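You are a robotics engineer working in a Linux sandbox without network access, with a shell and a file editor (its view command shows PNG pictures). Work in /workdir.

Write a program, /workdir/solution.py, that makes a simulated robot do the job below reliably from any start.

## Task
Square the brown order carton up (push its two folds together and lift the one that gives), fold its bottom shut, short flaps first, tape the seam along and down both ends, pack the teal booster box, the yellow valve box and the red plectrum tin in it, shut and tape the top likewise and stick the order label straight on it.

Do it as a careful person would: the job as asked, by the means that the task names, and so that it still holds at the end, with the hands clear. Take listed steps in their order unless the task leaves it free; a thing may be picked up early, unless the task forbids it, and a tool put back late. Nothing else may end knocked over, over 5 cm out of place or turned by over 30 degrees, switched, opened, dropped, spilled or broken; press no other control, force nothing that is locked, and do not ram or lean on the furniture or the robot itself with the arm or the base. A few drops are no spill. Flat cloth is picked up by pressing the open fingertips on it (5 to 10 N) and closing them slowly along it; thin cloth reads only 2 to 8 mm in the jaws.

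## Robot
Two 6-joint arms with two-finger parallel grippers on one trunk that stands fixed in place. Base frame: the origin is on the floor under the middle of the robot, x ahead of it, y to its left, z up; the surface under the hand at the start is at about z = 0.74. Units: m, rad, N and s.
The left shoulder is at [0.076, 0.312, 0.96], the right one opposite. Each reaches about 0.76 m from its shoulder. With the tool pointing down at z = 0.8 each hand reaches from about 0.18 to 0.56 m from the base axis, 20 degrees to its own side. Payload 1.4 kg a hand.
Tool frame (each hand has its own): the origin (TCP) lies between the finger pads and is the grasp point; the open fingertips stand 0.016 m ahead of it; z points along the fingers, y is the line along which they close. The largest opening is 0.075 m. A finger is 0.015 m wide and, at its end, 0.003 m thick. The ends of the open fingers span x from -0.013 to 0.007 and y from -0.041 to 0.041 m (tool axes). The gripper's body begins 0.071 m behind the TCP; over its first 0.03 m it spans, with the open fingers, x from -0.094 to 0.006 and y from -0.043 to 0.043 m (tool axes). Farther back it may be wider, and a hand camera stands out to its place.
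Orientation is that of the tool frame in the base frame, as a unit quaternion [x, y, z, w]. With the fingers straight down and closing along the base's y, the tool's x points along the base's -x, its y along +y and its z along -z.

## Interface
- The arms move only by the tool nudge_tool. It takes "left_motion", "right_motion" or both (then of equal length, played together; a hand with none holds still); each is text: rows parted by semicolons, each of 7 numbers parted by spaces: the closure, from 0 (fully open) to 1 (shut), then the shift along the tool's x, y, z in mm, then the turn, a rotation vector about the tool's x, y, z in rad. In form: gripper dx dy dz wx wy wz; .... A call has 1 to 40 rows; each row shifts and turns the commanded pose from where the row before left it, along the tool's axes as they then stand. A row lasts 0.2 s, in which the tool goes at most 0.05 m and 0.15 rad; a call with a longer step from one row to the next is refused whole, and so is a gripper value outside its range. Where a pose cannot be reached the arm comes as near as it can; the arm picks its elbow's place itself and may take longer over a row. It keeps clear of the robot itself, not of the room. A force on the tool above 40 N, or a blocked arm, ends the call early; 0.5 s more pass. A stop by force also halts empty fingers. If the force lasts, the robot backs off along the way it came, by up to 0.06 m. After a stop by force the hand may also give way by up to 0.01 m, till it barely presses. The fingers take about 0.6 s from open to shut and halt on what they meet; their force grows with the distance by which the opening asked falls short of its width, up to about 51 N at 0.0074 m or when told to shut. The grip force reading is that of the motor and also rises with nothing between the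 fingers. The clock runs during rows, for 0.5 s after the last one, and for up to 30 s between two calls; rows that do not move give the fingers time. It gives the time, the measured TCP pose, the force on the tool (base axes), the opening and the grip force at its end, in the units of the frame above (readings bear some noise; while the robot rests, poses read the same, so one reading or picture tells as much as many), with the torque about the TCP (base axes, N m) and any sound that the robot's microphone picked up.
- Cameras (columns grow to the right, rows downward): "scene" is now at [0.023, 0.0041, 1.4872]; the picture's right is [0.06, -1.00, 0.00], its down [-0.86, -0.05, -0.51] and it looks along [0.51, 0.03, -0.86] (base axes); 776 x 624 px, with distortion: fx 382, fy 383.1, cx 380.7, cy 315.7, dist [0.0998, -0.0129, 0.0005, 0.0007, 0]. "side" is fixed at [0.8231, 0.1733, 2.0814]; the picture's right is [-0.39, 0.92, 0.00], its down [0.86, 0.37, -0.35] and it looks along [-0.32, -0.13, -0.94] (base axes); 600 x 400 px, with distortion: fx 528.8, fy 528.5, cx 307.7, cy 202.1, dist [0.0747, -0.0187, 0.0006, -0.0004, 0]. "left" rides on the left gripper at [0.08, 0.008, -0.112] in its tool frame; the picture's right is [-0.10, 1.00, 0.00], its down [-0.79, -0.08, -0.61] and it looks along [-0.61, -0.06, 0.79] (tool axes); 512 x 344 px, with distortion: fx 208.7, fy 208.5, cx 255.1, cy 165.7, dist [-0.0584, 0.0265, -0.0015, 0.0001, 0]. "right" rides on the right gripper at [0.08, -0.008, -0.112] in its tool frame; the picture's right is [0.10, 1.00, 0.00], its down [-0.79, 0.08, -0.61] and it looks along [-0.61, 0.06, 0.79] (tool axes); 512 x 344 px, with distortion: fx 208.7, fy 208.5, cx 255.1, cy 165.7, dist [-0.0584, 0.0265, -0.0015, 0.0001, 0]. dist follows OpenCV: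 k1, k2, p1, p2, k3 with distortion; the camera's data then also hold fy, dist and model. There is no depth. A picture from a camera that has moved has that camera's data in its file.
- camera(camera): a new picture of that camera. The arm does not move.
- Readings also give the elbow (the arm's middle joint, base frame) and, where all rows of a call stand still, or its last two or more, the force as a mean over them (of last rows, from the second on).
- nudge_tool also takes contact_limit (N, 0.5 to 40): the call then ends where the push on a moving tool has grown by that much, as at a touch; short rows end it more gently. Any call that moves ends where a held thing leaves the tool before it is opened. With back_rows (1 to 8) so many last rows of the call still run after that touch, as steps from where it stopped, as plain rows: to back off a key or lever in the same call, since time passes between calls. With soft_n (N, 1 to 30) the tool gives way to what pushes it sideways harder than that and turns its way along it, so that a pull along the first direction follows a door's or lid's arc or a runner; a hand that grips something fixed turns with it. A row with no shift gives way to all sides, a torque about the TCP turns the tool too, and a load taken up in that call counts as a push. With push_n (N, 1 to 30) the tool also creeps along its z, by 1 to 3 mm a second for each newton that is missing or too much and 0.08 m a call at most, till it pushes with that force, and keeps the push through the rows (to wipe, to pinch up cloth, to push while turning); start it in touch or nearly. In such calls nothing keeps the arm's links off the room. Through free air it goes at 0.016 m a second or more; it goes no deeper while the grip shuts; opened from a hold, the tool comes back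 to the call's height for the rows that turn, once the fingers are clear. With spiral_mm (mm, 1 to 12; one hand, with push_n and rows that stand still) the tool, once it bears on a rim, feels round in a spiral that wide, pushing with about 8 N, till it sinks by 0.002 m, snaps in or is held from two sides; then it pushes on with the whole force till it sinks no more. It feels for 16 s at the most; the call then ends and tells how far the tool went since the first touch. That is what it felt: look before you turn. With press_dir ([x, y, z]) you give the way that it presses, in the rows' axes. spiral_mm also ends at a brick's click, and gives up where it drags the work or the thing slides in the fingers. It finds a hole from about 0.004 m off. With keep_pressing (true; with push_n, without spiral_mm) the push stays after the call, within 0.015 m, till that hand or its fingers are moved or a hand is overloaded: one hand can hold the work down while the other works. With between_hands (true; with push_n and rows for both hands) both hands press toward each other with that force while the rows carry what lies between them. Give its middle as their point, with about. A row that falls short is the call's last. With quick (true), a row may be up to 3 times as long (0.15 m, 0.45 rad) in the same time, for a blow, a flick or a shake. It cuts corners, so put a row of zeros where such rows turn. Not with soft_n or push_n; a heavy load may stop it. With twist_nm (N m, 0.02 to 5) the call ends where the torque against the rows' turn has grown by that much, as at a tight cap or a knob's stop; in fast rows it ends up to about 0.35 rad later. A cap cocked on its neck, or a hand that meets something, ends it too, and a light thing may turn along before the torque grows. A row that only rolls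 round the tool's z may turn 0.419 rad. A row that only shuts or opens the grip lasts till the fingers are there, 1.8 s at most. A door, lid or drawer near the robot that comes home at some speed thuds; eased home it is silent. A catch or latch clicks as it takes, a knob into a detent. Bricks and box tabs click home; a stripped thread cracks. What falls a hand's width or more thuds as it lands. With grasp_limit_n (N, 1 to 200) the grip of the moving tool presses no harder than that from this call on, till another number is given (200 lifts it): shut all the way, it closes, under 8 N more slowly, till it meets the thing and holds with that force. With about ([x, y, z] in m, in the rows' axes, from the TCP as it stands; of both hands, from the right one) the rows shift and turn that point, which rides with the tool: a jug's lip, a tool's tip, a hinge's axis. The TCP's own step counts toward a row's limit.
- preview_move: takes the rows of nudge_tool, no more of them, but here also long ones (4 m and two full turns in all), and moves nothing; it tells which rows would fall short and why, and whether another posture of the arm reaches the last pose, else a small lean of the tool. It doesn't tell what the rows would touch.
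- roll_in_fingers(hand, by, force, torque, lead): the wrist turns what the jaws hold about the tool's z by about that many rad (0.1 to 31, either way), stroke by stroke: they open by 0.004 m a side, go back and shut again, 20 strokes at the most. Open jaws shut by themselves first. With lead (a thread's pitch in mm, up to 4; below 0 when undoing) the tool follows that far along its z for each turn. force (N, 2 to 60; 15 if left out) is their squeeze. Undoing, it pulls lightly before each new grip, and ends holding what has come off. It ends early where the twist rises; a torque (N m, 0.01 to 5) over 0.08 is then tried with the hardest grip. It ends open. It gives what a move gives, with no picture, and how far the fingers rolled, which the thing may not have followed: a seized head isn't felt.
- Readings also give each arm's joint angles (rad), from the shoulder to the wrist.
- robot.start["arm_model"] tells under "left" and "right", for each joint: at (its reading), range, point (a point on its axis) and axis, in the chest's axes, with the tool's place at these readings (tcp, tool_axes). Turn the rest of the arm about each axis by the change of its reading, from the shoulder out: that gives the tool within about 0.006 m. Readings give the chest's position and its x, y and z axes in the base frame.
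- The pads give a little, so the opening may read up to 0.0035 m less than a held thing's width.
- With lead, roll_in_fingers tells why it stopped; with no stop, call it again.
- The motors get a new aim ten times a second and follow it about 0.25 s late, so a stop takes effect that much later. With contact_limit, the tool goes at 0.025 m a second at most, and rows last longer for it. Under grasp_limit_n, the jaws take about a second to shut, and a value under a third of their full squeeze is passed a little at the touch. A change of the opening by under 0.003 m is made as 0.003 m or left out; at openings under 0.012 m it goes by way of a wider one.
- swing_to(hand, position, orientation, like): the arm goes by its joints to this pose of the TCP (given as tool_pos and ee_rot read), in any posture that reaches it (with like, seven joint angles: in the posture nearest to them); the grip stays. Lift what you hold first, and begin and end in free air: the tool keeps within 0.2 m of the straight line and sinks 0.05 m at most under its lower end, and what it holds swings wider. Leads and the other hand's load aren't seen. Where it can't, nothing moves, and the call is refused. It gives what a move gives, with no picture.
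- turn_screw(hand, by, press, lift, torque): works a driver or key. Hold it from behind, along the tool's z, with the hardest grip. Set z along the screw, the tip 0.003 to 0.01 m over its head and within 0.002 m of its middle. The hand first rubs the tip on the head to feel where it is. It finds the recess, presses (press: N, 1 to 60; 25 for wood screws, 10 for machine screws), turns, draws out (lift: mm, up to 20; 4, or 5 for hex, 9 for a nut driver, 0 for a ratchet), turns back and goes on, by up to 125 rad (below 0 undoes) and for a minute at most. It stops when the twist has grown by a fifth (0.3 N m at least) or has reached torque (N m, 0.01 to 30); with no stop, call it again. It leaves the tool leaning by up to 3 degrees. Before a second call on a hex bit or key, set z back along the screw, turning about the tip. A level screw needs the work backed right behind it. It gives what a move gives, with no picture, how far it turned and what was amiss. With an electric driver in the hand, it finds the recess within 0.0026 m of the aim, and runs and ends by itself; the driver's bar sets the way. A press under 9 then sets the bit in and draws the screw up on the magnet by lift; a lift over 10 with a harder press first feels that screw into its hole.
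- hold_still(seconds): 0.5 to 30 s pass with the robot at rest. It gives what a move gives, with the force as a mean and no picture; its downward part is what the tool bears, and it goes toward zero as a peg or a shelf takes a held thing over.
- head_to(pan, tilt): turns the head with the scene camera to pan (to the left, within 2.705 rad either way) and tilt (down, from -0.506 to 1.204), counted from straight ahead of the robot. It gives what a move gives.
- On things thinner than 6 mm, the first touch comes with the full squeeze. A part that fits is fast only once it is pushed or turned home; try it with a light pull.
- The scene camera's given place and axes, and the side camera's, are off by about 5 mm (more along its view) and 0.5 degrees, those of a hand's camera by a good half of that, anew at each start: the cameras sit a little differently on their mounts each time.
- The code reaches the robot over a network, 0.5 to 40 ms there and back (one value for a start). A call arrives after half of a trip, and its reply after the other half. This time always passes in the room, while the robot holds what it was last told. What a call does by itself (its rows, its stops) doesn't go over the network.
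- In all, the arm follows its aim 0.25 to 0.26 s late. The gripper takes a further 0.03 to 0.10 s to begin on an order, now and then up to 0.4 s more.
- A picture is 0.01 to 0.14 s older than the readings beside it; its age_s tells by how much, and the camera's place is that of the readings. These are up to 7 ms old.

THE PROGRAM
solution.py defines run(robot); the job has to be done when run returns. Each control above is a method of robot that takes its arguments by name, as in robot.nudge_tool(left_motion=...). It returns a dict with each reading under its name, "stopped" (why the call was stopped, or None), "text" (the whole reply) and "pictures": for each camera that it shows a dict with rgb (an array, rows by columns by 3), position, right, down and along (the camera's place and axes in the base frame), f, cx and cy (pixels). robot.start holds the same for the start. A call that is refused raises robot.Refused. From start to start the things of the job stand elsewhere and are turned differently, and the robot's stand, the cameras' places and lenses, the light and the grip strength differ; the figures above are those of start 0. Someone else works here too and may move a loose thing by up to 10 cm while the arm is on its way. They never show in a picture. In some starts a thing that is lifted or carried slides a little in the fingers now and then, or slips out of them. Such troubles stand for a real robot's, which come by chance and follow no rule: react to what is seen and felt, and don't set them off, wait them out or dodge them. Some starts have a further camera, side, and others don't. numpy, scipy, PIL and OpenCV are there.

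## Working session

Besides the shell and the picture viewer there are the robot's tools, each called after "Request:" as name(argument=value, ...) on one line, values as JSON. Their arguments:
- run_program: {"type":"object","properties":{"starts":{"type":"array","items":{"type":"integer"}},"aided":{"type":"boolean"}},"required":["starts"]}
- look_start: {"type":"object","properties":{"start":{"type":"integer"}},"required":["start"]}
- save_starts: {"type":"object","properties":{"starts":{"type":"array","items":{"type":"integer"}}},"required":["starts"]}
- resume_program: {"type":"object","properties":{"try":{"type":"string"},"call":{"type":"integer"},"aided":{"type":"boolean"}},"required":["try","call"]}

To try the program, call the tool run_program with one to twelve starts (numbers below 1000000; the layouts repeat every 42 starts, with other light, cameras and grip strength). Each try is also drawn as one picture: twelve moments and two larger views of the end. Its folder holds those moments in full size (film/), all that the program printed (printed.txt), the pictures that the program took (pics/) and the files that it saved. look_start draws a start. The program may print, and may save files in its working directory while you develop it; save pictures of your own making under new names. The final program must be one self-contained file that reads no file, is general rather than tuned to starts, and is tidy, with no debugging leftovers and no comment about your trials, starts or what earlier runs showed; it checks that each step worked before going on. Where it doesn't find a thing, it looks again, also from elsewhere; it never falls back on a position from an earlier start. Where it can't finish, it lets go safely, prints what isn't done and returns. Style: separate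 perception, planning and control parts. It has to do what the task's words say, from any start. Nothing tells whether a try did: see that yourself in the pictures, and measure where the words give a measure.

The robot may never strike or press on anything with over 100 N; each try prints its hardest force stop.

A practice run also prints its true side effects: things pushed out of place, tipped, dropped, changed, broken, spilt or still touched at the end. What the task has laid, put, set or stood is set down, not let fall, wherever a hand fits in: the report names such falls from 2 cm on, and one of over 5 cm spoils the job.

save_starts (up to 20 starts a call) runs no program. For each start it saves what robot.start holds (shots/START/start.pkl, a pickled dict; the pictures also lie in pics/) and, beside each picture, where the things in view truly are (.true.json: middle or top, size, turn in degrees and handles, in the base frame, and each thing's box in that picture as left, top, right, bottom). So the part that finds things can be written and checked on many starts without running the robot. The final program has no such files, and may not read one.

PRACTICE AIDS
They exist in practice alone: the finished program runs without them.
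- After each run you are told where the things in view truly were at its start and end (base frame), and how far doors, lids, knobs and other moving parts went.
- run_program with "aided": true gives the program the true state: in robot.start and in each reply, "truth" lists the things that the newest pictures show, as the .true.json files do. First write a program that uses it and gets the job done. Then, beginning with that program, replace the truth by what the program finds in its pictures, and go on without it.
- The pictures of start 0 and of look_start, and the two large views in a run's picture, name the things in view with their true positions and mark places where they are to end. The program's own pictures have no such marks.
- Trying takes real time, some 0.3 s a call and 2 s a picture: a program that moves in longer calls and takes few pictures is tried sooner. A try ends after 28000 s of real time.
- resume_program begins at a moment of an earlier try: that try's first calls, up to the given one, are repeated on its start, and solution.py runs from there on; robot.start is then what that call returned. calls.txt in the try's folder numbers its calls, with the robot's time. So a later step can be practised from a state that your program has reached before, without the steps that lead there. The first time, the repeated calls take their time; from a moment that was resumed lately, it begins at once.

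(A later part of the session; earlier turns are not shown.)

```bash
cd /workdir && cat dev/moves.py
```

```text
# ======================================================================================
# Planning: how the hands are held
# ======================================================================================
def resting(hand):
    """Drawn back to the side, out of the head camera's view of the table."""
    out = heading(-40 * side(hand))
    return pose(shoulder(hand) + 0.22 * out + 0.06 * Z, pointing(out, 70))


def leaning(towards, lean):
    """The tool pointing down with its tip swung this way, along which the jaws close."""
    return axes(sin(lean) * towards - cos(lean) * Z, x=np.cross(towards, Z))


def direction(C, local):
    return C[:3, :3] @ np.asarray(local, float)


class Drag:
    """Slides the carton over the table under two fingertips."""

    def __init__(self, start, end, spots):
        self.start, self.end, self.spots = start, end, spots
        line = unit(direction(blend(start, end, 0.5), (spots['right'] - spots['left']) * (1, 1, 0)))
        self.R = {h: eased(h, [at(start, p), at(end, p) + 0.04 * Z, at(start, p) + 0.04 * Z], leaning(line, -20 * side(h)))
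                  for h, p in spots.items()}

    def goals(self, done, press=0.0, pull=0.0, up=0.0):
        before, now, after = (blend(self.start, self.end, done + d) for d in (-0.01, 0, 0.01))
        ways = {h: at(after, p) - at(before, p) for h, p in self.spots.items()}
        longest = max(map(np.linalg.norm, ways.values()))
        return {h: touch(at(now, p) + up * Z, self.R[h], pull * ways[h] / longest - press * Z) for h, p in self.spots.items()}


class Squaring:
    """Raises the flat carton to a tube: the left tip stands against the left fold, the right hand takes the other.
    The carton only gives if the line of the push runs close by both folds, which depends on how the fingers lean."""
    WAYS = ((27, 12, 22), (23, 9, 27), (33, 15, 29))                # left and right lean, N
    RAISE = ((50, 12), (65, 10), (80, 8))                           # degrees, N
    STOP = NAIL - 0.003 * Y

    def __init__(self, C, way):
        self.C, self.along, self.way = C, C[:3, 0], way
        self.left = eased('left', self.left_fold(), leaning(self.along, way[0]))
        self.start = ((2, 8), (12, 15), (12, way[2]))
        self.give = ((25, way[2] - 2), (35, way[2] - 6))

    @staticmethod
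    def opening(angle):
        return float(np.interp(angle, (35, 80), (JAWS, 0.05)))

    def pad(self, angle):
        return NAIL - self.opening(angle) / 2 * Y - 0.004 * Z

    def right(self, angle):
        lean = np.interp(angle, (2, 12, 35, 65), (20, self.way[1], 16, 30))
        return eased('right', [self.corner(a) + 0.03 * Z for a in (0, angle)], leaning(self.along, -lean))

    def left_fold(self):
        return at(self.C, (-LENGTH / 2, 0, 0))

    def corner(self, angle):
        return at(self.C, (LENGTH / 2 + WIDTH * cos(angle), 0, BOARD + WIDTH * sin(angle)))

    def stop(self, push=0.0, press=0.0, back=0.0, up=0.0):
        return touch(self.left_fold() - back * self.along + up * Z, self.left, push * self.along - press * Z, self.STOP)

    def beside(self, back, up, press=0.0):
        return touch(self.corner(2) + back * self.along + up * Z, self.right(2), -press * Z, self.pad(2))

    def push(self, angle, force, rise):
        line = unit(self.corner(angle) - self.left_fold() - BOARD * Z)
        return {'left': self.stop(force * line @ self.along, 4),
                'right': touch(self.corner(angle) + rise * Z, self.right(angle), -force * line, self.pad(angle))}

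    def straddle(self, angle, press=0.0, torque=0.4):
        """The right hand astride the upper right corner, one tip on the top and one on the wall."""
        up, over = cos(angle) * self.along + sin(angle) * Z, cos(angle) * Z - sin(angle) * self.along
        pitch, outer = max(55, angle / 2), NAIL - self.opening(angle) / 2 * Y
        below = self.opening(angle) * cos(pitch) / sin(angle)
        place = self.corner(angle) - below * up - BOARD * over
        R = eased('right', place, leaning(self.along, pitch - 90), outer, margin=0.15)
        return Goal(pose(place - R @ outer, R), torque / (WIDTH - below / 2) * over - press * Z)


def standing_up(tube, end, done, lift):
    """The right hand's pose while it tips the tube onto its far end, holding the upper flap at the near end."""
    floor = blend(tube, end, done)
    R = floor[:3, :3] @ turn(X, -90 * done)
    middle = floor[:3, 3] + (np.abs(R[2]) @ (END, HEIGHT / 2 + FLAP, FLANK) + lift) * Z
    bent = turn(X, 15 * done - 25)
    grip = pose((0, -HEIGHT / 2, FLANK - BOARD / 2) - 0.052 * bent[:, 1], bent @ axes(cos(58) * Y - sin(58) * X, y=-Z))
    return pose(middle, R) @ grip


ENDS = {'left': -X, 'right': X}
FLANKS = {'left': Y, 'right': -Y}


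def on_flap(C, level, out, angle, along, off=0.0):
    """A place on the outer face of the flap on this side, folded in by this angle, and that face's normal."""
    hinge = at(C, out * (END - BOARD / 2, FLANK - BOARD / 2, 0) + level * Z)
    out = direction(C, out)
    normal = sin(angle) * Z + cos(angle) * out
    return hinge + along * (cos(angle) * Z - sin(angle) * out) + (BOARD / 2 + off) * normal, normal


def press_short_flaps(C, level, angle, force=0.0, off=0.0):
    pitch, along = np.interp(angle, (0, 25, 100, 140), (50, 55, 62, 72)), np.interp(angle, (75, 125), (0.055, 0.045))
    goals = {}
    for hand, out in ENDS.items():
        place, normal = on_flap(C, level, out, angle, along, off)
        goals[hand] = touch(place, eased(hand, place, pointing(-direction(C, out), pitch), margin=0.15), -force * normal)
    return goals


class LongFlap:
    """One hand folds the long flap on its side, the other stands against the opposite side, just above its hinge if
    the flap there is still upright. Each pushes along the line from its wrist to its tip, in which the arm is stiffest."""
    PUSHES = ((8, 5.5), (18, 6.5), (30, 7), (42, 7.5), (55, 8), (70, 8.5), (82, 9), (90, 11))     # degrees, N

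    def __init__(self, C, level, hand, other_angle):
        self.C, self.level, self.hand, self.other = C, level, hand, other_hand(hand)
        self.stop = 0.015 if other_angle < 12 else -0.017
        self.inward = {h: -direction(C, out) for h, out in FLANKS.items()}
        self.play = dict.fromkeys(HANDS, 0.0)

    def _press(self, hand, angle, along, force, off):
        place = on_flap(self.C, self.level, FLANKS[hand], angle, along, off)[0] + self.play[hand] * self.inward[hand]
        normal, facing = (on_flap(self.C, self.level, FLANKS[hand], a, 0)[1] for a in (0.92 * angle, np.clip(angle - 10, 15, 65)))
        R = axes(sin(13) * self.C[:3, 0] - cos(13) * facing, x=-self.C[:3, 0])
        return touch(place, eased(hand, place, R, margin=0.15, axis=R[:, 1]), -force * normal)

    def walls(self, force=0.0, off=0.0, up=-0.02):
        return {h: self._press(h, 0, up, force, off) for h in HANDS}

    def goals(self, angle, force=0.0, off=0.0, shift=0.0):
        flap = self._press(self.hand, angle, np.interp(angle, (0, 30, 90), (0.054, 0.058, 0.052)), force, off)
        return {self.hand: flap.shifted(shift * self.inward[self.hand]),
                self.other: self._press(self.other, 0, self.stop, force * cos(0.92 * angle), off)}


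def flap_pinch(C, level):
    """The left hand's grip on the long flap nearest to the right hand."""
    return pose(on_flap(C, level, -Y, 0, 0.052, -BOARD / 2)[0], pointing(C[:3, 0], 45 if level == BOTTOM_UP else 60))


class Lane:
    """The tape's way over the carton: s runs along the seam towards the robot, z up from the carton's top."""
    WALL, TOP = END + ROLLER_RADIUS, ROLLER_RADIUS                   # of the roller's middle
    FLEX = 0.0011                                                    # m / N that the roller yields unread

    def __init__(self, C, level):
        self.travel, self.across = -C[:3, 0], -C[:3, 1]
        self.top, self.grip = at(C, (level + BOARD / 2) * Z), TAPING
        self.ahead = self.drift = 0.0

    def place(self, s, z, aside=0.0):
        return self.top + s * self.travel + aside * self.across + z * Z

    def gun(self, s, z, lean, forward=0.0, up=0.0, aside=0.0):
        """The roller at this place, the gun standing on it and leaning towards the robot."""
        R = axes(self.across, x=-sin(lean) * self.travel - cos(lean) * Z)
        place = self.place(s + self.ahead, z, aside - self.drift)
        return Goal(pose(place - R @ ROLLER, R) @ self.grip, forward * self.travel + up * Z, at(inv(self.grip), ROLLER))

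    def roller(self, tool):
        """Its s, its z, and how far it is to the side."""
        place = at(tool @ inv(self.grip), ROLLER) - self.top
        return place @ self.travel - self.ahead, place[2], place @ self.across

    def over_both_flaps(self, z, press=0.0):
        return touch(self.place(0.05, z), pointing(-self.travel, 60), -press * Z)

    def beside_the_tape(self, z, press=0.0):
        R = eased('left', self.place(0, 0, -0.062), pointing(turn(Z, 40) @ self.across, 48), axis=Z)
        return touch(self.place(0, z, -0.062), R, -press * Z)


class Flip:
    """Turns the carton end over end: it is lifted between two fingertips near its lower far end, and swings round."""
    RISE = ((-0.025, 0.082), (-0.005, 0.13), (0.01, 0.16), (0.005, 0.19))      # towards the robot, up
    SINK = ((0.005, 0.172), (0.02, 0.155), (0.04, 0.13), (0.06, 0.105))

    def __init__(self, C):
        self.C, self.R = C, {}
        self.inward = {h: -direction(C, out) for h, out in FLANKS.items()}
        self.play = dict.fromkeys(HANDS, 0.0)
        for hand, inward in self.inward.items():
            places = [self.place(hand, s, z, off) for s, z in self.RISE + self.SINK for off in (0, 0.02)]
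            options = [axes(cos(pitch) * turn(Z, -side(hand) * swivel) @ inward - sin(pitch) * Z, x=-C[:3, 0] - 0.4 * Z)
                       for swivel in range(-15, 31, 3) for pitch in range(9, 25, 3)]
            self.R[hand] = min(options, key=lambda R: np.degrees(np.arccos(R[:, 2] @ inward)) + 150 * max(0, 0.2 - reach(hand, places, R)))

    def place(self, hand, s, z, off):
        return at(self.C, (FLANK + off - self.play[hand]) * FLANKS[hand] + (-s, 0, z))

    def clasp(self, s, z, force=0.0, off=0.0):
        return {h: touch(self.place(h, s, z, off), self.R[h], force * (0.1 * Z + self.inward[h])) for h in HANDS}

    def walls(self, force=0.0, off=0.0):
        return self.clasp(*self.RISE[0], force, off)


def tilted(along, tilt, lean):
    """The tool pointing down with its x along this line, its tip swung that way by tilt and to the left by lean."""
    return turn(along, lean) @ pointing(along, 90 - tilt)


class Packing:
    """The left hand takes an item across its width and sets it on the carton's floor. The hand is nearly as long as
    the carton, so an item that goes to an end is held off its middle."""
    PLACES = {'teal booster box': (0.0, 0.0, 1, 0),               # the grip along the item and along the carton, row, tilt
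              'yellow valve box': (0.035, -0.005, -1, 0),
              'red plectrum tin': (-0.022, 0.048, -1, 25)}

    def __init__(self, name, item, C):
        self.C, self.size = C, ITEMS[name]
        off_middle, self.s, self.row, tilt = self.PLACES[name]
        self.tilt = next((deg for deg in range(tilt, 45) if solve('left', self._tool(self.s, 1, 0.05, deg))[1] > 0.06), 45)
        height = self.size[2] / 2 + 0.016 - min(0.022, self.size[2] - 0.005)

        def pick(along, tilt, lean):
            return pose(item[:3, 3] + off_middle * along + height * Z, tilted(along, self.tilt + tilt, lean))

        def cost(option):
            margin = min(solve('left', shifted(pick(*option), up * Z))[1] for up in (0, 0.06))
            return abs(option[1]) + 1.5 * abs(option[2]) + 500 * max(0, 0.1 - margin)

        along, tilt, lean = min(itertools.product((item[:3, 0], -item[:3, 0]), range(-30, 31, 3), range(-21, 22, 3)), key=cost)
        self.pick = pick(along, tilt, lean)
        self.held = inv(pick(along, tilt, 0)) @ pose(item[:3, 3], axes(Z, x=along))

    def _tool(self, s, aside, z, tilt):
        lateral = aside * self.row * (WIDTH / 2 - self.size[1] / 2 - 0.016)
        return pose(at(self.C, (s, lateral, z)), tilted(self.C[:3, 0], tilt, 12 * aside * self.row))

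    def _holding(self, s, aside, z):
        """With the item's lowest corner at this height."""
        for tilt in range(self.tilt, 60):
            T = self._tool(s, aside, z, tilt)
            T = shifted(T, (T[2, 3] - at(T @ self.held, corners(-self.size / 2, self.size / 2))[:, 2].min()) * Z)
            if solve('left', T)[1] > 0.05:
                break
        return T

    def way_in(self):
        entry = np.clip(self.s, 0.005, 0.033)
        return [self._holding(*stage) for stage in ((entry, 0, UPRIGHT + FLAP + 0.025), (entry, 0, 0.14), (entry, 0.3, 0.09),
                                                    (self.s, 1, 0.06), (self.s, 1, FLOOR))]

    def raised(self, height):
        """Above the tray."""
        place = self.pick[:3, 3] * (1, 1, 0) + height * Z
        return pose(place, eased('left', place, self.pick[:3, :3], ZERO))


HAND_BALLS = np.array([[x, y, -0.085, 0.026] for x in (-0.07, -0.02) for y in (-0.022, 0.022)]       # middle, radius
                      + [[-0.028, 0, -0.04, 0.026], [-0.008, 0, -0.005, 0.012], [-0.044, 0, -0.125, 0.033],
                         [-0.044, 0, -0.166, 0.04], [0.08, 0, -0.112, 0.02], [0.035, 0, -0.125, 0.012]])


def gap_to_shut_carton(tool, C):
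    local = at(inv(C) @ tool, HAND_BALLS[:, :3])
    beyond = np.maximum(np.abs(local - (0, 0, UPRIGHT / 2)) - (END, FLANK, UPRIGHT / 2 + BOARD), 0)
    return (np.linalg.norm(beyond, axis=1) - HAND_BALLS[:, 3]).min()


class Labelling:
    """The right hand pinches the end of the label that stands out from its feeder, peels it upward and lays it on the
    carton far end first. The left hand presses it on."""
    BITE, FREE = 0.012, 0.1                                          # of the label in the jaws, and ahead of them
    PEEL = ((0.002, 0.015, 30), (0.008, 0.035, 40), (0.018, 0.06, 45), (0.03, 0.09, 45), (0.03, 0.13, 35))
    MIDDLE = np.array([0.0, -0.028, UPRIGHT + BOARD / 2])

    def __init__(self, label, C, roll, swivel):
        self.label, self.C, self.roll, self.swivel = label, C, roll, swivel

    def _grip(self, frame, place, pitch):
        R = turn(Y, pitch - 27) @ turn(Z, self.swivel) @ axes(cos(27) * X - sin(27) * Z, x=self.roll * Y)
        return touch(at(frame, place), frame[:3, :3] @ R).T

    def pinch(self, ahead=0.0, up=0.0, pitch=27):
        return self._grip(self.label, (self.BITE - LABEL[0] / 2 + ahead, 0, up), pitch)

    def way_to_pinch(self):
        T = self.pinch()
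        return [shifted(T, up * Z - back * T[:3, 2]) for back, up in ((0.05, 0.07), (0.04, 0), (0, 0))]

    def lay(self, slope, up=0.0, back=0.0):
        far_end = self.MIDDLE + LABEL[0] / 2 * X
        return self._grip(self.C, far_end + self.FREE * (sin(slope) * Z - cos(slope) * X) + (-back, 0, up), 30)

    def press(self, along, force=0.0, up=0.0, across=0.0):
        R = eased('left', at(self.C, self.MIDDLE + [[-0.05, 0, 0], [0.05, 0, 0.05]]), pointing(direction(self.C, heading(-70)), 38), axis=Z)
        return touch(at(self.C, self.MIDDLE + (along, across, up)), R, -force * Z)

    def cost(self):
        way = self.way_to_pinch()
        margin = min(solve('right', T)[1] for T in way + [self.pinch(*self.PEEL[3]), self.lay(42, 0.02), self.lay(4, back=0.04)])
        gap = min(gap_to_shut_carton(T, self.C) for T in way)
        return 3 * lack(margin, wanted=0.15) + 3 * lack(gap) + (self.swivel / 15) ** 2


def plan_labelling(room, label, C):
    """How to take the label, and where the carton has to stand to be out of that hand's way and within its reach."""
    def cost(spot):
        distance, angle = apart(C, spot)
        gaps = [room.gap(blend(C, spot, f), (-END, -FLANK), (END, FLANK)) for f in (0.5, 1)]
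        front = at(spot, corners((-END, -FLANK, 0), (END, FLANK, 0)))[:, 0].min()
        return lack(*gaps, front + 0.04 - room.edge, wanted=0.02) + 0.3 * (distance > 0) + (distance / 0.12) ** 2 + (angle / 60) ** 2

    spots = [flat_pose(x, y, deg) for x in np.arange(0.34, 0.5, 0.02) for y in np.arange(-0.12, 0.13, 0.02) for deg in range(-40, 31, 10)]
    best, least = None, np.inf
    for price, spot in sorted(((cost(spot), spot) for spot in [C] + spots), key=lambda pair: pair[0]):
        if price >= least:
            break
        for roll, swivel in itertools.product((1, -1), (0, -12, 12, -24, 24)):
            plan = Labelling(label, spot, roll, swivel)
            total = price + plan.cost() if price + (swivel / 15) ** 2 < least else np.inf
            if total < least:
                best, least = plan, total
    return best


def plan_packing_spot(room, C):
    """Near where the carton stands, but so that the left hand can reach straight down into it."""
    def cost(spot):
        margin = solve('left', pose(at(spot, (0, -0.04, 0.05)), tilted(spot[:3, 0], 3, -12)))[1]
        front = at(spot, corners((-END, -FLANK, 0), (END, FLANK, 0)))[:, 0].min()
        return (lack(room.gap(spot, (-END, -FLANK), (END, FLANK)), front + 0.04 - room.edge) + 2 * lack(margin, wanted=0.12)
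                + (apart(C, spot)[0] / 0.12) ** 2 + (apart(C, spot)[1] / 40) ** 2)

    best = min((flat_pose(x, y, deg) for x in np.arange(0.35, 0.49, 0.01) for y in np.arange(-0.08, 0.1, 0.01)
                for deg in range(-50, -9, 10)), key=cost)
    return C if cost(C) < cost(best) + 0.5 else best
```

```bash
cd /workdir && cat dev/steps.py
```

```text
# ======================================================================================
# Control
# ======================================================================================
def expect(condition, trouble):
    if not condition:
        raise Failed(trouble)


class Job:
    def __init__(self, robot):
        self.robot, self.arms = robot, Arms(robot)
        self.eyes = Eyes(robot, self.arms)
        self.room = self.spot = self.gun_home = self.gun = self.carton = self.flaps = None
        self.level = BOTTOM_UP

    def steps(self):
        shut = [self.fold_short_flaps, self.fold_long_flaps, self.tape]
        return [self.survey, self.straighten_blank, self.square_up, self.stand_up, *shut, self.turn_over, self.pack, *shut,
                self.put_gun_back, self.stick_label]

    def withdraw(self, *hands):
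        self.arms.relax()
        self.arms.swing(**{h: resting(h) for h in hands or HANDS})
        for hand in hands or HANDS:
            if not near(self.arms.pose(hand), resting(hand), 0.012, 4):
                say('lost aim', hand, apart(self.arms.pose(hand), resting(hand)))
                self.arms.find_aim(hand)

    def look_at_carton(self, expected=None):
        self.carton, self.flaps = self.eyes.carton(self.carton if expected is None else expected, self.level)

    def survey(self):
        self.robot.head_to(pan=0.0, tilt=1.04)
        self.withdraw()
        self.gun_home = self.gun = self.eyes.gun()
        self.room = self.eyes.survey().plus(at(self.eyes.label(), FEEDER_OUTLINE))
        self.spot = plan_work_spot(self.crowded_room())

    def crowded_room(self):
        return self.room.plus(at(self.gun, GUN_OUTLINE))

    # ---------------------------------------------------------------- setting the carton up
    def drag(self, start, end, spots, pull, press):
        arms, drag = self.arms, Drag(start, end, spots)
        arms.opening.update(left=0, right=0)
        arms.swing(**drag.goals(0, up=0.07))
        arms.both([drag.goals(0, up=0.012)], step=0.02)
        arms.both([drag.goals(0, press=2), drag.goals(0, press)], step=0.008)
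        arms.both([drag.goals(done, press, pull) for done in np.linspace(0, 1, 7)], step=0.01, rest=1)
        arms.both([drag.goals(1, press=3), drag.goals(1, up=0.01), drag.goals(1, up=0.07)], step=0.02)
        self.withdraw()

    def straighten_blank(self):
        for _ in range(3):
            self.carton = self.eyes.blank()
            target = plan_blank_spot(self.crowded_room(), self.carton)
            if near(self.carton, target, 0.008, 3):
                return
            self.drag(self.carton, target, {'left': np.array([-0.05, 0, 0.0105]), 'right': np.array([0.19, 0, 0.0135])}, 1.8, 5)
        self.carton = self.eyes.blank()

    def raise_tube(self, plan):
        """Pushes the folds together and lifts the right one. False if the carton only rose as a whole."""
        arms = self.arms

        def push(stages):
            for angle, force in stages:
                arms.opening['right'] = plan.opening(angle)
                arms.both([plan.push(angle, force, rise)], step=0.008, rest=1)
                peek(angle)
            return np.linalg.norm(arms.tip('right', plan.pad(angle)) - arms.tip('left', plan.STOP))

        arms.opening.update(left=0, right=plan.opening(0))
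        arms.swing(left=plan.stop(back=0.012, up=0.09), right=plan.beside(0.018, 0.09))
        arms.move(left=plan.stop(back=0.012, up=0.015), right=plan.beside(0.018, 0.015), step=0.02)
        arms.move(left=plan.stop(press=1, back=0.012), right=plan.beside(0.018, -0.003, press=2.5), step=0.008, rest=1)
        rise = arms.miss('right', plan.pad(0))[2]
        arms.move(left=plan.stop(3, 4), right=[plan.beside(0.018, rise + 0.002), plan.beside(0, rise)], step=0.008)
        span = push(plan.start)
        shrunk = span - push(plan.give) if span > 0.33 else 0.0
        say('rise', rise, 'span', span, 'shrunk', shrunk)
        if shrunk > 0.005:
            push(plan.RAISE)
            return True
        push(plan.start[1::-1])
        arms.move(left=[plan.stop(2, 2), plan.stop(back=0.012, up=0.004), plan.stop(back=0.012, up=0.08)],
                  right=[plan.beside(0.004, rise), plan.beside(0.018, rise + 0.003), plan.beside(0.018, 0.08)], step=0.01)
        self.withdraw()
        return False

    def square_up(self):
        arms = self.arms
        for way in Squaring.WAYS:
            plan = Squaring(self.carton, way)
            if self.raise_tube(plan):
                break
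            self.straighten_blank()
        else:
            raise Failed('the flat carton does not open')
        arms.move(left=plan.stop(3, 4), right=plan.straddle(90, press=2), step=0.008)
        peek('straddle')
        shift = plan_shift(self.crowded_room(), self.carton, self.spot)
        if shift:
            arms.move(left=plan.stop(2, up=0.015), step=0.01)
            plan = Squaring(self.carton @ pose(shift * X), way)
            arms.move(left=plan.stop(4, up=0.015), right=plan.straddle(90), step=0.01)
        arms.move(right=plan.straddle(95, press=6), step=0.01)
        arms.move(left=[plan.stop(back=0.02, up=0.025), plan.stop(back=0.14, up=0.2)])
        peek('left off')
        arms.move(right=[plan.straddle(angle, press=5) for angle in (110, 125, 135)], step=0.01)
        peek('over')
        arms.wait(9)
        arms.move(right=[plan.straddle(angle, torque=0.1).shifted(0.012 * Z) for angle in (125, 110, 95)], step=0.01)
        arms.shift(right=0.05 * (Z + plan.along), step=0.02)
        self.withdraw()
        self.carton, angle = self.eyes.tube(plan.C)
        expect(80 < angle < 102, 'the carton did not stay square')

    def stand_up(self):
        arms, tube = self.arms, self.carton
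        end = shifted(crosswise(self.room, self.spot), 0.01 * X)
        before = shifted(standing_up(tube, end, 0, 0), -0.012 * Z)
        arms.opening['right'] = JAWS
        arms.swing(right=shifted(before, 0.06 * Z - 0.07 * tube[:3, 1]))
        arms.move(right=[shifted(before, -0.06 * tube[:3, 1]), before], step=0.015)
        arms.opening['right'] = 0
        arms.move(right=standing_up(tube, end, 0, 0), step=0.004, rest=2)
        say('width', arms.width('right'))
        arms.move(right=[standing_up(tube, end, done, 0.015) for done in np.linspace(0.1, 1, 10)], step=0.025, spin=0.1)
        arms.move(right=standing_up(tube, end, 1, -0.004), step=0.008)
        arms.jaws(right=0.04)
        arms.shift(right=0.06 * Z - 0.05 * Y, step=0.015)
        self.withdraw('right')
        self.look_at_carton(end)

    def turn_carton(self, target, within=0.012):
        """By the flap, with the left hand."""
        arms, lift = self.arms, 0.003 * Z * (self.level == BOTTOM_UP)
        for _ in range(3):
            if near(self.carton, target, within, 5):
                return
            way = [flap_pinch(blend(self.carton, target, done), self.level) for done in np.linspace(0, 1, 8)]
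            arms.opening['left'] = 0.05
            arms.swing(left=shifted(way[0], 0.08 * Z))
            arms.move(left=way[0], step=0.015)
            arms.jaws(left=0, rest=2)
            say('width', arms.width('left'))
            arms.move(left=[shifted(T, lift) for T in way] + way[-1:], step=0.02, spin=0.08, rest=1)
            arms.jaws(left=0.05)
            arms.shift(left=0.08 * Z)
            self.withdraw('left')
            self.look_at_carton(target)

    # ---------------------------------------------------------------- shutting an end
    def fold_short_flaps(self):
        arms = self.arms
        self.turn_carton(crosswise(self.room, self.spot), within=0.025)
        deepest = 140 if self.level == BOTTOM_UP else 120

        def press(angle, force=0.0, off=0.0):
            return press_short_flaps(self.carton, self.level, angle, force, off)

        arms.opening.update(left=0.04, right=0.04)
        clear = {h: goal.shifted(0.05 * Z) for h, goal in press(0, off=0.04).items()}
        arms.swing(**clear)
        arms.both([press(0, off=0.03)])
        arms.both([press(0, 3), press(25, 3)], step=0.008)
        arms.both([press(50, 3), press(75, 3), press(100, 5), press(deepest, 6)], step=0.01)
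        peek('deep')
        arms.wait(8)
        arms.both([press(90, off=0.005), press(70, off=0.05)], step=0.015)
        arms.move(**clear)
        self.withdraw()
        self.look_at_carton()
        expect(min(self.flaps['ends'].values()) > 60, 'a short flap did not stay folded')

    def fold_long_flaps(self):
        self.turn_carton(self.spot)
        self.arms.opening.update(left=0, right=0)
        for hand in ('right', 'left'):
            self.fold_long_flap(hand)
        expect(min(self.flaps['flanks'].values()) > 40, 'a long flap did not stay folded')

    def feel_walls(self, plan):
        """The fingertips are not quite where they are read: clasping the carton tells by how much."""
        self.arms.both([plan.walls(off=0.02)], step=0.02)
        self.arms.both([plan.walls(4, off=-0.006)], step=0.008, rest=2)
        for hand in HANDS:
            plan.play[hand] += self.arms.miss(hand) @ plan.inward[hand] + 0.006
        peek('walls'); say('play', *plan.play.values())

    def fold_long_flap(self, hand):
        arms, plan = self.arms, LongFlap(self.carton, self.level, hand, 53 * (hand == 'left'))
        clear = plan.walls(off=0.055, up=0.08)
        arms.swing(**clear)
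        self.feel_walls(plan)
        arms.both([plan.walls(off=0.014), plan.goals(0, off=0.014), plan.goals(0, 1)], step=0.012)
        shift = 0.0
        for angle, force in plan.PUSHES:
            arms.both([plan.goals(angle, force, shift=shift)], step=0.008, rest=1)
            shift = arms.miss(plan.other) @ plan.inward[hand]
            fpeek(angle, plan)
        arms.wait(9)
        arms.both([plan.goals(65, off=0.005, shift=shift), plan.goals(35, off=0.03)], step=0.015)
        arms.move(**clear)
        self.withdraw()
        self.look_at_carton()

    # ---------------------------------------------------------------- the tape gun
    def take_gun(self, grip):
        arms = self.arms
        arms.opening['right'] = 0.06
        arms.swing(right=shifted(self.gun @ grip, 0.12 * Z))
        arms.move(right=self.gun @ grip, step=0.02, rest=1)
        arms.jaws(right=0, rest=2)
        say('width', arms.width('right'))
        arms.load['right'] = (GUN_WEIGHT, at(inv(grip), GUN_BALANCE))

    def lay_gun(self, target, grip):
        arms = self.arms
        arms.move(right=shifted(target @ grip, 0.025 * Z), step=0.02, spin=0.08)
        arms.move(right=target @ grip, step=0.008)
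        arms.load['right'] = (0.0, ZERO)
        arms.move(right=target @ grip, rest=1)
        arms.jaws(right=0.06)
        arms.shift(right=0.1 * Z)
        self.withdraw('right')
        self.gun = self.eyes.gun(target)

    def move_gun(self, target):
        self.take_gun(CARRY)
        self.arms.move(right=shifted(self.gun @ CARRY, 0.025 * Z), step=0.015)
        self.lay_gun(target, CARRY)

    def put_gun_back(self):
        self.move_gun(self.gun_home)
        expect(near(self.gun, self.gun_home, 0.03, 15), 'the tape gun is not back in its place')

    def roll(self, lane, *stages):
        """Moves the roller on, steers it back towards the seam, and tells its s and z."""
        self.arms.move(right=[lane.gun(*stage) for stage in stages], step=0.008, spin=0.05, rest=1)
        s, z, aside = lane.roller(self.arms.pose('right'))
        lane.drift = np.clip(lane.drift + 0.5 * aside, -0.015, 0.015)
        gpeek('%.3f %.3f' % stages[-1][:2], lane)
        return s, z

    def tape_far_end(self, lane):
        """Up the wall and over the rim. The roller must not leave the card for long, so it feels its way over."""
        self.roll(lane, (-lane.WALL - 0.025, 0.0, 3), (-lane.WALL - 0.025, -TAIL, 3))
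        s, _ = self.roll(lane, (-lane.WALL, -TAIL, 2, 2), (-lane.WALL, -TAIL, 2, 6))
        lane.ahead = s + lane.WALL - 6 * lane.FLEX
        say('ahead', lane.ahead)
        self.roll(lane, (-lane.WALL, -0.035, 2, 6, 1))
        self.roll(lane, (-lane.WALL, -0.014, 2, 5, 1))
        for z in np.arange(-0.006, 0.025, 0.004):
            s, _ = self.roll(lane, (-lane.WALL, z, 2, 1.6))
            if s > -lane.WALL + 0.01:
                break
        self.roll(lane, (max(s, -END + 0.01), lane.TOP, 4, 0, -5))

    def tape_near_end(self, lane):
        """Over the rim, leaning so that the blade stays clear, and down the wall. Raising the gun then cuts the tape."""
        self.roll(lane, (0.01, lane.TOP, 24, 0, -6))
        self.roll(lane, (0.05, lane.TOP, 40, 0, -6))
        _, level = self.roll(lane, (0.085, lane.TOP, 53, 0, -6))
        for s in np.arange(END - 0.01, END + 0.03, 0.005):
            _, z = self.roll(lane, (s, lane.TOP, 55, 0, -3.5))
            if z < level - 0.009:
                break
        self.roll(lane, (lane.WALL, min(z, -0.004), 56, -4.5))
        self.roll(lane, (lane.WALL, -0.04, 56, -4.5, -1))
        self.roll(lane, (lane.WALL, -TAIL - 0.02, 56, -4.5, -1))
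        whole = 'snap' not in self.arms.sounds
        self.arms.sounds.clear()
        for lean in (46, 38, 30, 22):
            self.roll(lane, (lane.WALL, -TAIL - 0.02, lean, -4))
            if 'snap' in self.arms.sounds:
                break
        self.arms.move(right=lane.gun(lane.WALL + 0.025, -TAIL, 32), step=0.012)
        return whole

    def tape(self):
        arms, parking = self.arms, plan_parking(self.room, self.gun_home, self.spot)
        if not near(self.gun, parking, 0.04, 10):
            self.move_gun(parking)
        self.take_gun(TAPING)
        lane = Lane(self.carton, self.level)
        arms.move(right=shifted(self.gun @ TAPING, (self.level + 0.03) * Z), step=0.02)
        arms.opening['left'] = 0.065
        arms.swing(left=lane.over_both_flaps(0.08), right=lane.gun(-0.16, 0.03, 20, aside=0.12), step=0.025)
        arms.move(left=[lane.over_both_flaps(0.035, 4), lane.over_both_flaps(0.015, 10), lane.over_both_flaps(0, 16)], step=0.008)
        arms.move(right=lane.gun(-0.15, 0.04, 3), step=0.015, rest=2)
        lane.grip = inv(self.eyes.held_gun(arms.pose('right') @ inv(TAPING))) @ arms.pose('right')
        arms.sounds.clear()
        self.tape_far_end(lane)
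        self.roll(lane, (-0.035, lane.TOP, 8, 0, -6))
        expect('rip' in arms.sounds, 'the tape did not take')
        arms.move(left=[lane.over_both_flaps(0, 8), lane.over_both_flaps(0.015), lane.over_both_flaps(0.025).shifted(-0.03 * lane.across)], step=0.01)
        arms.opening['left'] = 0
        arms.move(left=[lane.over_both_flaps(0.03).shifted(-0.11 * lane.across), lane.beside_the_tape(0.03)])
        arms.move(left=[lane.beside_the_tape(0.005), lane.beside_the_tape(0, 18)], step=0.01)
        whole = self.tape_near_end(lane)
        arms.move(left=[lane.beside_the_tape(0), lane.beside_the_tape(0.04), lane.beside_the_tape(0.07).shifted(-0.08 * lane.across)], step=0.02)
        self.withdraw('left')
        arms.move(right=[lane.gun(lane.WALL + 0.025, 0.05, 25), lane.gun(-0.03, 0.06, 25, aside=0.13)], step=0.02)
        arms.swing(right=shifted(parking @ TAPING, self.level * Z), step=0.025)
        self.lay_gun(parking, TAPING)
        self.look_at_carton()
        expect(whole, 'the tape tore')
        expect(min(self.flaps['flanks'].values()) > 82, 'the tape does not hold the flaps')

    # ---------------------------------------------------------------- turning over and packing
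    def turn_over(self):
        arms, plan = self.arms, Flip(self.carton)
        arms.opening.update(left=0, right=0)
        arms.swing(**plan.clasp(plan.RISE[0][0], 0.2, off=0.05))
        self.feel_walls(plan)
        for s, z in plan.RISE:
            arms.both([plan.clasp(s, z, 4.5)], step=0.008, rest=1)
            peek('rise')
        arms.wait(1.5)
        for s, z in plan.SINK:
            arms.both([plan.clasp(s, z, 4.5)], step=0.008, rest=1)
            peek('sink')
        arms.both([plan.clasp(*plan.SINK[-1], off=0.025)], step=0.012)
        arms.both([plan.clasp(plan.SINK[-1][0], 0.2, off=0.06)])
        self.withdraw()
        self.level = UPRIGHT
        self.look_at_carton()

    def pack(self):
        self.turn_carton(plan_packing_spot(self.crowded_room(), self.carton))
        for name in Packing.PLACES:
            self.pack_item(name)

    def pack_item(self, name):
        arms, plan = self.arms, Packing(name, self.eyes.item(name), self.carton)
        way = plan.way_in()
        arms.opening['left'] = min(JAWS, plan.size[1] + 0.025)
        arms.swing(left=plan.raised(plan.pick[2, 3] + 0.09))
        arms.move(left=[shifted(plan.pick, 0.05 * Z), plan.pick], step=0.02, rest=1)
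        arms.jaws(left=0, rest=2)
        width = arms.width('left')
        say(name, 'width', width, 'tilt', plan.tilt)
        arms.load['left'] = (1.0, plan.held[:3, 3])
        arms.move(left=shifted(plan.pick, 0.06 * Z), step=0.015)
        arms.move(left=plan.raised(way[0][2, 3]))
        arms.swing(left=way[0])
        arms.move(left=way[1:3], step=0.02)
        arms.move(left=way[3:], step=0.01, rest=1)
        peek('down')
        arms.load['left'] = (0.0, ZERO)
        arms.jaws(left=width + 0.012, rest=2)
        arms.move(left=way[-2::-1], step=0.02)
        ipeek()
        self.withdraw('left')
        self.look_at_carton()

    # ---------------------------------------------------------------- the label
    def stick_label(self):
        arms, plan = self.arms, plan_labelling(self.crowded_room(), self.eyes.label(), self.carton)
        say('plan', plan.C[:2, 3], yaw_of(plan.C), plan.roll, plan.swivel, plan.cost())
        for _ in range(2):
            if not near(self.carton, plan.C, 0.012, 4):
                top = UPRIGHT + BOARD / 2
                self.drag(self.carton, plan.C, {'left': np.array([-0.07, 0.05, top]), 'right': np.array([0.05, -0.05, top])}, 2.5, 7)
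                self.look_at_carton(plan.C)
        plan.C, way = self.carton, plan.way_to_pinch()
        arms.opening.update(left=0, right=0.04)
        arms.swing(right=way[0])
        arms.move(right=way[1:], step=0.012, rest=1)
        arms.jaws(right=0, rest=2)
        peek('pinch'); say('width', arms.width('right'))
        arms.move(right=[plan.pinch(*stage) for stage in plan.PEEL], step=0.006)
        arms.swing(right=plan.lay(42, 0.04), step=0.02)
        ipeek('right')
        arms.move(right=[plan.lay(slope) for slope in (42, 30, 18, 8, 4)], step=0.006, rest=1)
        arms.swing(left=plan.press(0.01, up=0.05))
        arms.move(left=[plan.press(0.01, up=0.01), plan.press(0.01, 6)], step=0.01, rest=1)
        arms.jaws(right=0.012, rest=2)
        arms.move(right=plan.lay(4, 0.012, 0.04), step=0.005)
        arms.move(right=plan.lay(4, 0.08, 0.06))
        self.withdraw('right')
        arms.move(left=[plan.press(along, 5) for along in (0.05, -0.055)], step=0.012, rest=1)
        arms.move(left=[plan.press(-0.055), plan.press(-0.055, up=0.07)])
        self.withdraw()
        ipeek('scene')
```

```bash
cd /workdir && cat tmp/p1.py; echo ------; cat tmp/p3.py; cat dev/ed.py; cat dev/mont.py; cat dev/lg3.py; ls runs | tail -12; ls shots/0 shots/0/pics
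```

```text
import json,pickle,time
exec(''.join(open('/workdir/dev/'+f+'.py').read() for f in ('core','things','vision','plan')))
np.set_printoptions(precision=3,suppress=True)
def alltruth(s):
    T={}
    import glob
    for f in glob.glob('/workdir/shots/%d/pics/*.true.json'%s):
        T.update({t['name']:t for t in list(json.load(open(f)).values())[-1]})
    return T
def rect(t):
    C=flat_pose(*t['centre'][:2],t['yaw']); a,b=t['size'][0]/2,t['size'][1]/2
    return at(C,np.array([[x,y,0] for x in np.linspace(-a,a,12) for y in np.linspace(-b,b,12)]))
for s in range(42):
    T=alltruth(s); st=pickle.load(open('/workdir/shots/%d/start.pkl'%s,'rb')); P=Picture(st['pictures']['scene'])
    e=find_table_edge(P); c=find_clutter(P,e); c=c[(c[:,0]>.55)&(c[:,1]>.05)]
    try:
        l=T['order label']; Lb=flat_pose(*l['centre'][:2],l['yaw']+90); g=T['red tape gun']; G=flat_pose(*g['handles'][0][:2],g['yaw'],GUN_LEVEL)
        room=Room(e,np.vstack([c,np.zeros((0,2))])).plus(rect(T['order tray'])).plus(at(Lb,FEEDER_OUTLINE))
        b=T['brown order carton']; B=flat_pose(*b['centre'][:2],b['yaw'])
    except KeyError as x: print(s,'missing',x); continue
    t0=time.time(); r2=room.plus(at(G,GUN_OUTLINE))
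    Wk=plan_work_spot(r2); B2=plan_blank_spot(r2,B); Pk=plan_parking(room,G,Wk)
    print(s,'edge %.2f'%e,'W',Wk[:2,3],'%.0f'%yaw_of(Wk),'gaps %.3f %.3f'%(r2.gap(Wk)-SWEEP,r2.gap(Wk,(END,-.03),(END+.06,.03))),'| B',B[:2,3],'%.0f'%yaw_of(B),'->',B2[:2,3],'%.0f'%yaw_of(B2),'g %.3f %.3f'%(r2.gap(B2,(-.125,-.125),(.27,.125)),r2.gap(B2,(.26,-.05),(.31,.05))),'| gun',at(G,ROLL)[:2],'%.0f'%yaw_of(G),(at(Pk,ROLL)-at(G,ROLL))[:2],'%.0f'%yaw_of(Pk),'m %.2f'%min(solve('right', shifted(Pk @ grip, up * Z))[1] for grip in (CARRY, TAPING) for up in (0, 0.08)),'g %.3f %.3f'%(room.gap_to(at(Pk,GUN_OUTLINE)),np.linalg.norm(at(Pk,GUN_OUTLINE)[:,:2]-Wk[:2,3],axis=1).min()-SWEEP),'%.1fs'%(time.time()-t0))
------
exec(''.join(open('/workdir/dev/'+f+'.py').read() for f in ('core','things','plan','moves')))
for yaw in (-38,-30,-20,-10,0):
  print('yaw',yaw)
  for x in (.37,.40,.43,.46):
    out=[]
    for y in (-.1,-.05,0,.05,.1):
        f=Flip(flat_pose(x,y,yaw)); s=''
        for h in HANDS:
            places=[f.place(h,a,z,off) for a,z in f.RISE+f.SINK for off in (0,.02)]
            s+='%2.0f/%5.2f '%(np.degrees(np.arccos(f.R[h][:,2]@f.inward[h])),reach(h,places,f.R[h]))
        out.append(s)
    print(x,'| '.join(out))
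def sub(f,a,b,n=1):
    f='/workdir/dev/'+f+'.py'; s=open(f).read(); assert s.count(a)>=1,(f,a); open(f,'w').write(s.replace(a,b) if n==0 else s.replace(a,b,n))
def between(f,a,b,new):
    f='/workdir/dev/'+f+'.py'; s=open(f).read(); i=s.index(a); j=s.index(b,i) if b else len(s); open(f,'w').write(s[:i]+new+s[j:])
def add(f,new): open('/workdir/dev/'+f+'.py','a').write(new)
import sys,cv2,glob,numpy as np,os
def mont(files,cols,scale,out,flip=True,crop=None):
    ims=[]
    for f in files:
        im=cv2.imread(f)
        if flip and ('_left' in f or '_right' in f): im=im[::-1,::-1]
        if crop: im=im[crop[1]:crop[3],crop[0]:crop[2]]
        im=cv2.resize(im,None,fx=scale,fy=scale,interpolation=cv2.INTER_CUBIC if scale>1 else cv2.INTER_AREA)
        cv2.putText(im,os.path.basename(f)[:-4],(4,14),0,0.5,(0,255,255),1); ims.append(im)
    H=max(i.shape[0] for i in ims);W=max(i.shape[1] for i in ims)
    rows=(len(ims)+cols-1)//cols; o=np.zeros((rows*H,cols*W,3),np.uint8)
    for k,i in enumerate(ims): o[k//cols*H:k//cols*H+i.shape[0],k%cols*W:k%cols*W+i.shape[1]]=i
    cv2.imwrite(out,o)
if __name__=='__main__':
    crop=None; a=sys.argv[1:]
    if a[0].startswith('c='): crop=[int(v) for v in a[0][2:].split(',')]; a=a[1:]
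    mont(a[2:],int(a[0]),float(a[1]),'/workdir/tmp/a.png',crop=crop)
"""lg3.py RUN t0 t1 [x y yaw [z]] : goals and tips in a frame"""
import sys,glob,pickle
exec(''.join(open('/workdir/dev/'+f+'.py').read() for f in ('core','things')))
np.set_printoptions(precision=1,suppress=True,linewidth=200)
d=(glob.glob('/workdir/runs/%s'%sys.argv[1]) or glob.glob('/workdir/runs/%s*'%sys.argv[1]))[0]; a=[float(v) for v in sys.argv[2:]]
C=flat_pose(*a[2:]) if len(a)>2 else np.eye(4); I=inv(C)
class R: pass
for l in pickle.load(open(d+'/log.pkl','rb')):
    if 'aim' in l and a[0]<=l['t']<=a[1]:
        out=['%.1f'%l['t']]
        for h in HANDS:
            s=l['state']; T=pose(s[h+'_tool_pos'],Rotation.from_quat(s[h+'_ee_rot']).as_matrix()); G,w=l['goal'][h]
            out+=[h[0].upper(),(at(I@G,NAIL)*1000).round().astype(int),'is',(at(I@T,NAIL)*1000).round().astype(int),'aim',((at(I@l['aim'][h],NAIL)-at(I@T,NAIL))*1000).round().astype(int),'w%.0f'%(s[h+'_width']*1000)]
        print(*out)
060_start8
061_start8
062_start8
063_start33
064_start33
065_start33
066_start21
066_start3
066_start33
067_start3
068_start3
069_start33
shots/0:
pics
start.pkl

shots/0/pics:
000_left.json
000_left.png
000_left.true.json
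000_right.json
000_right.png
000_right.true.json
000_scene.json
000_scene.png
000_scene.true.json
000_side.json
000_side.png
000_side.true.json
```

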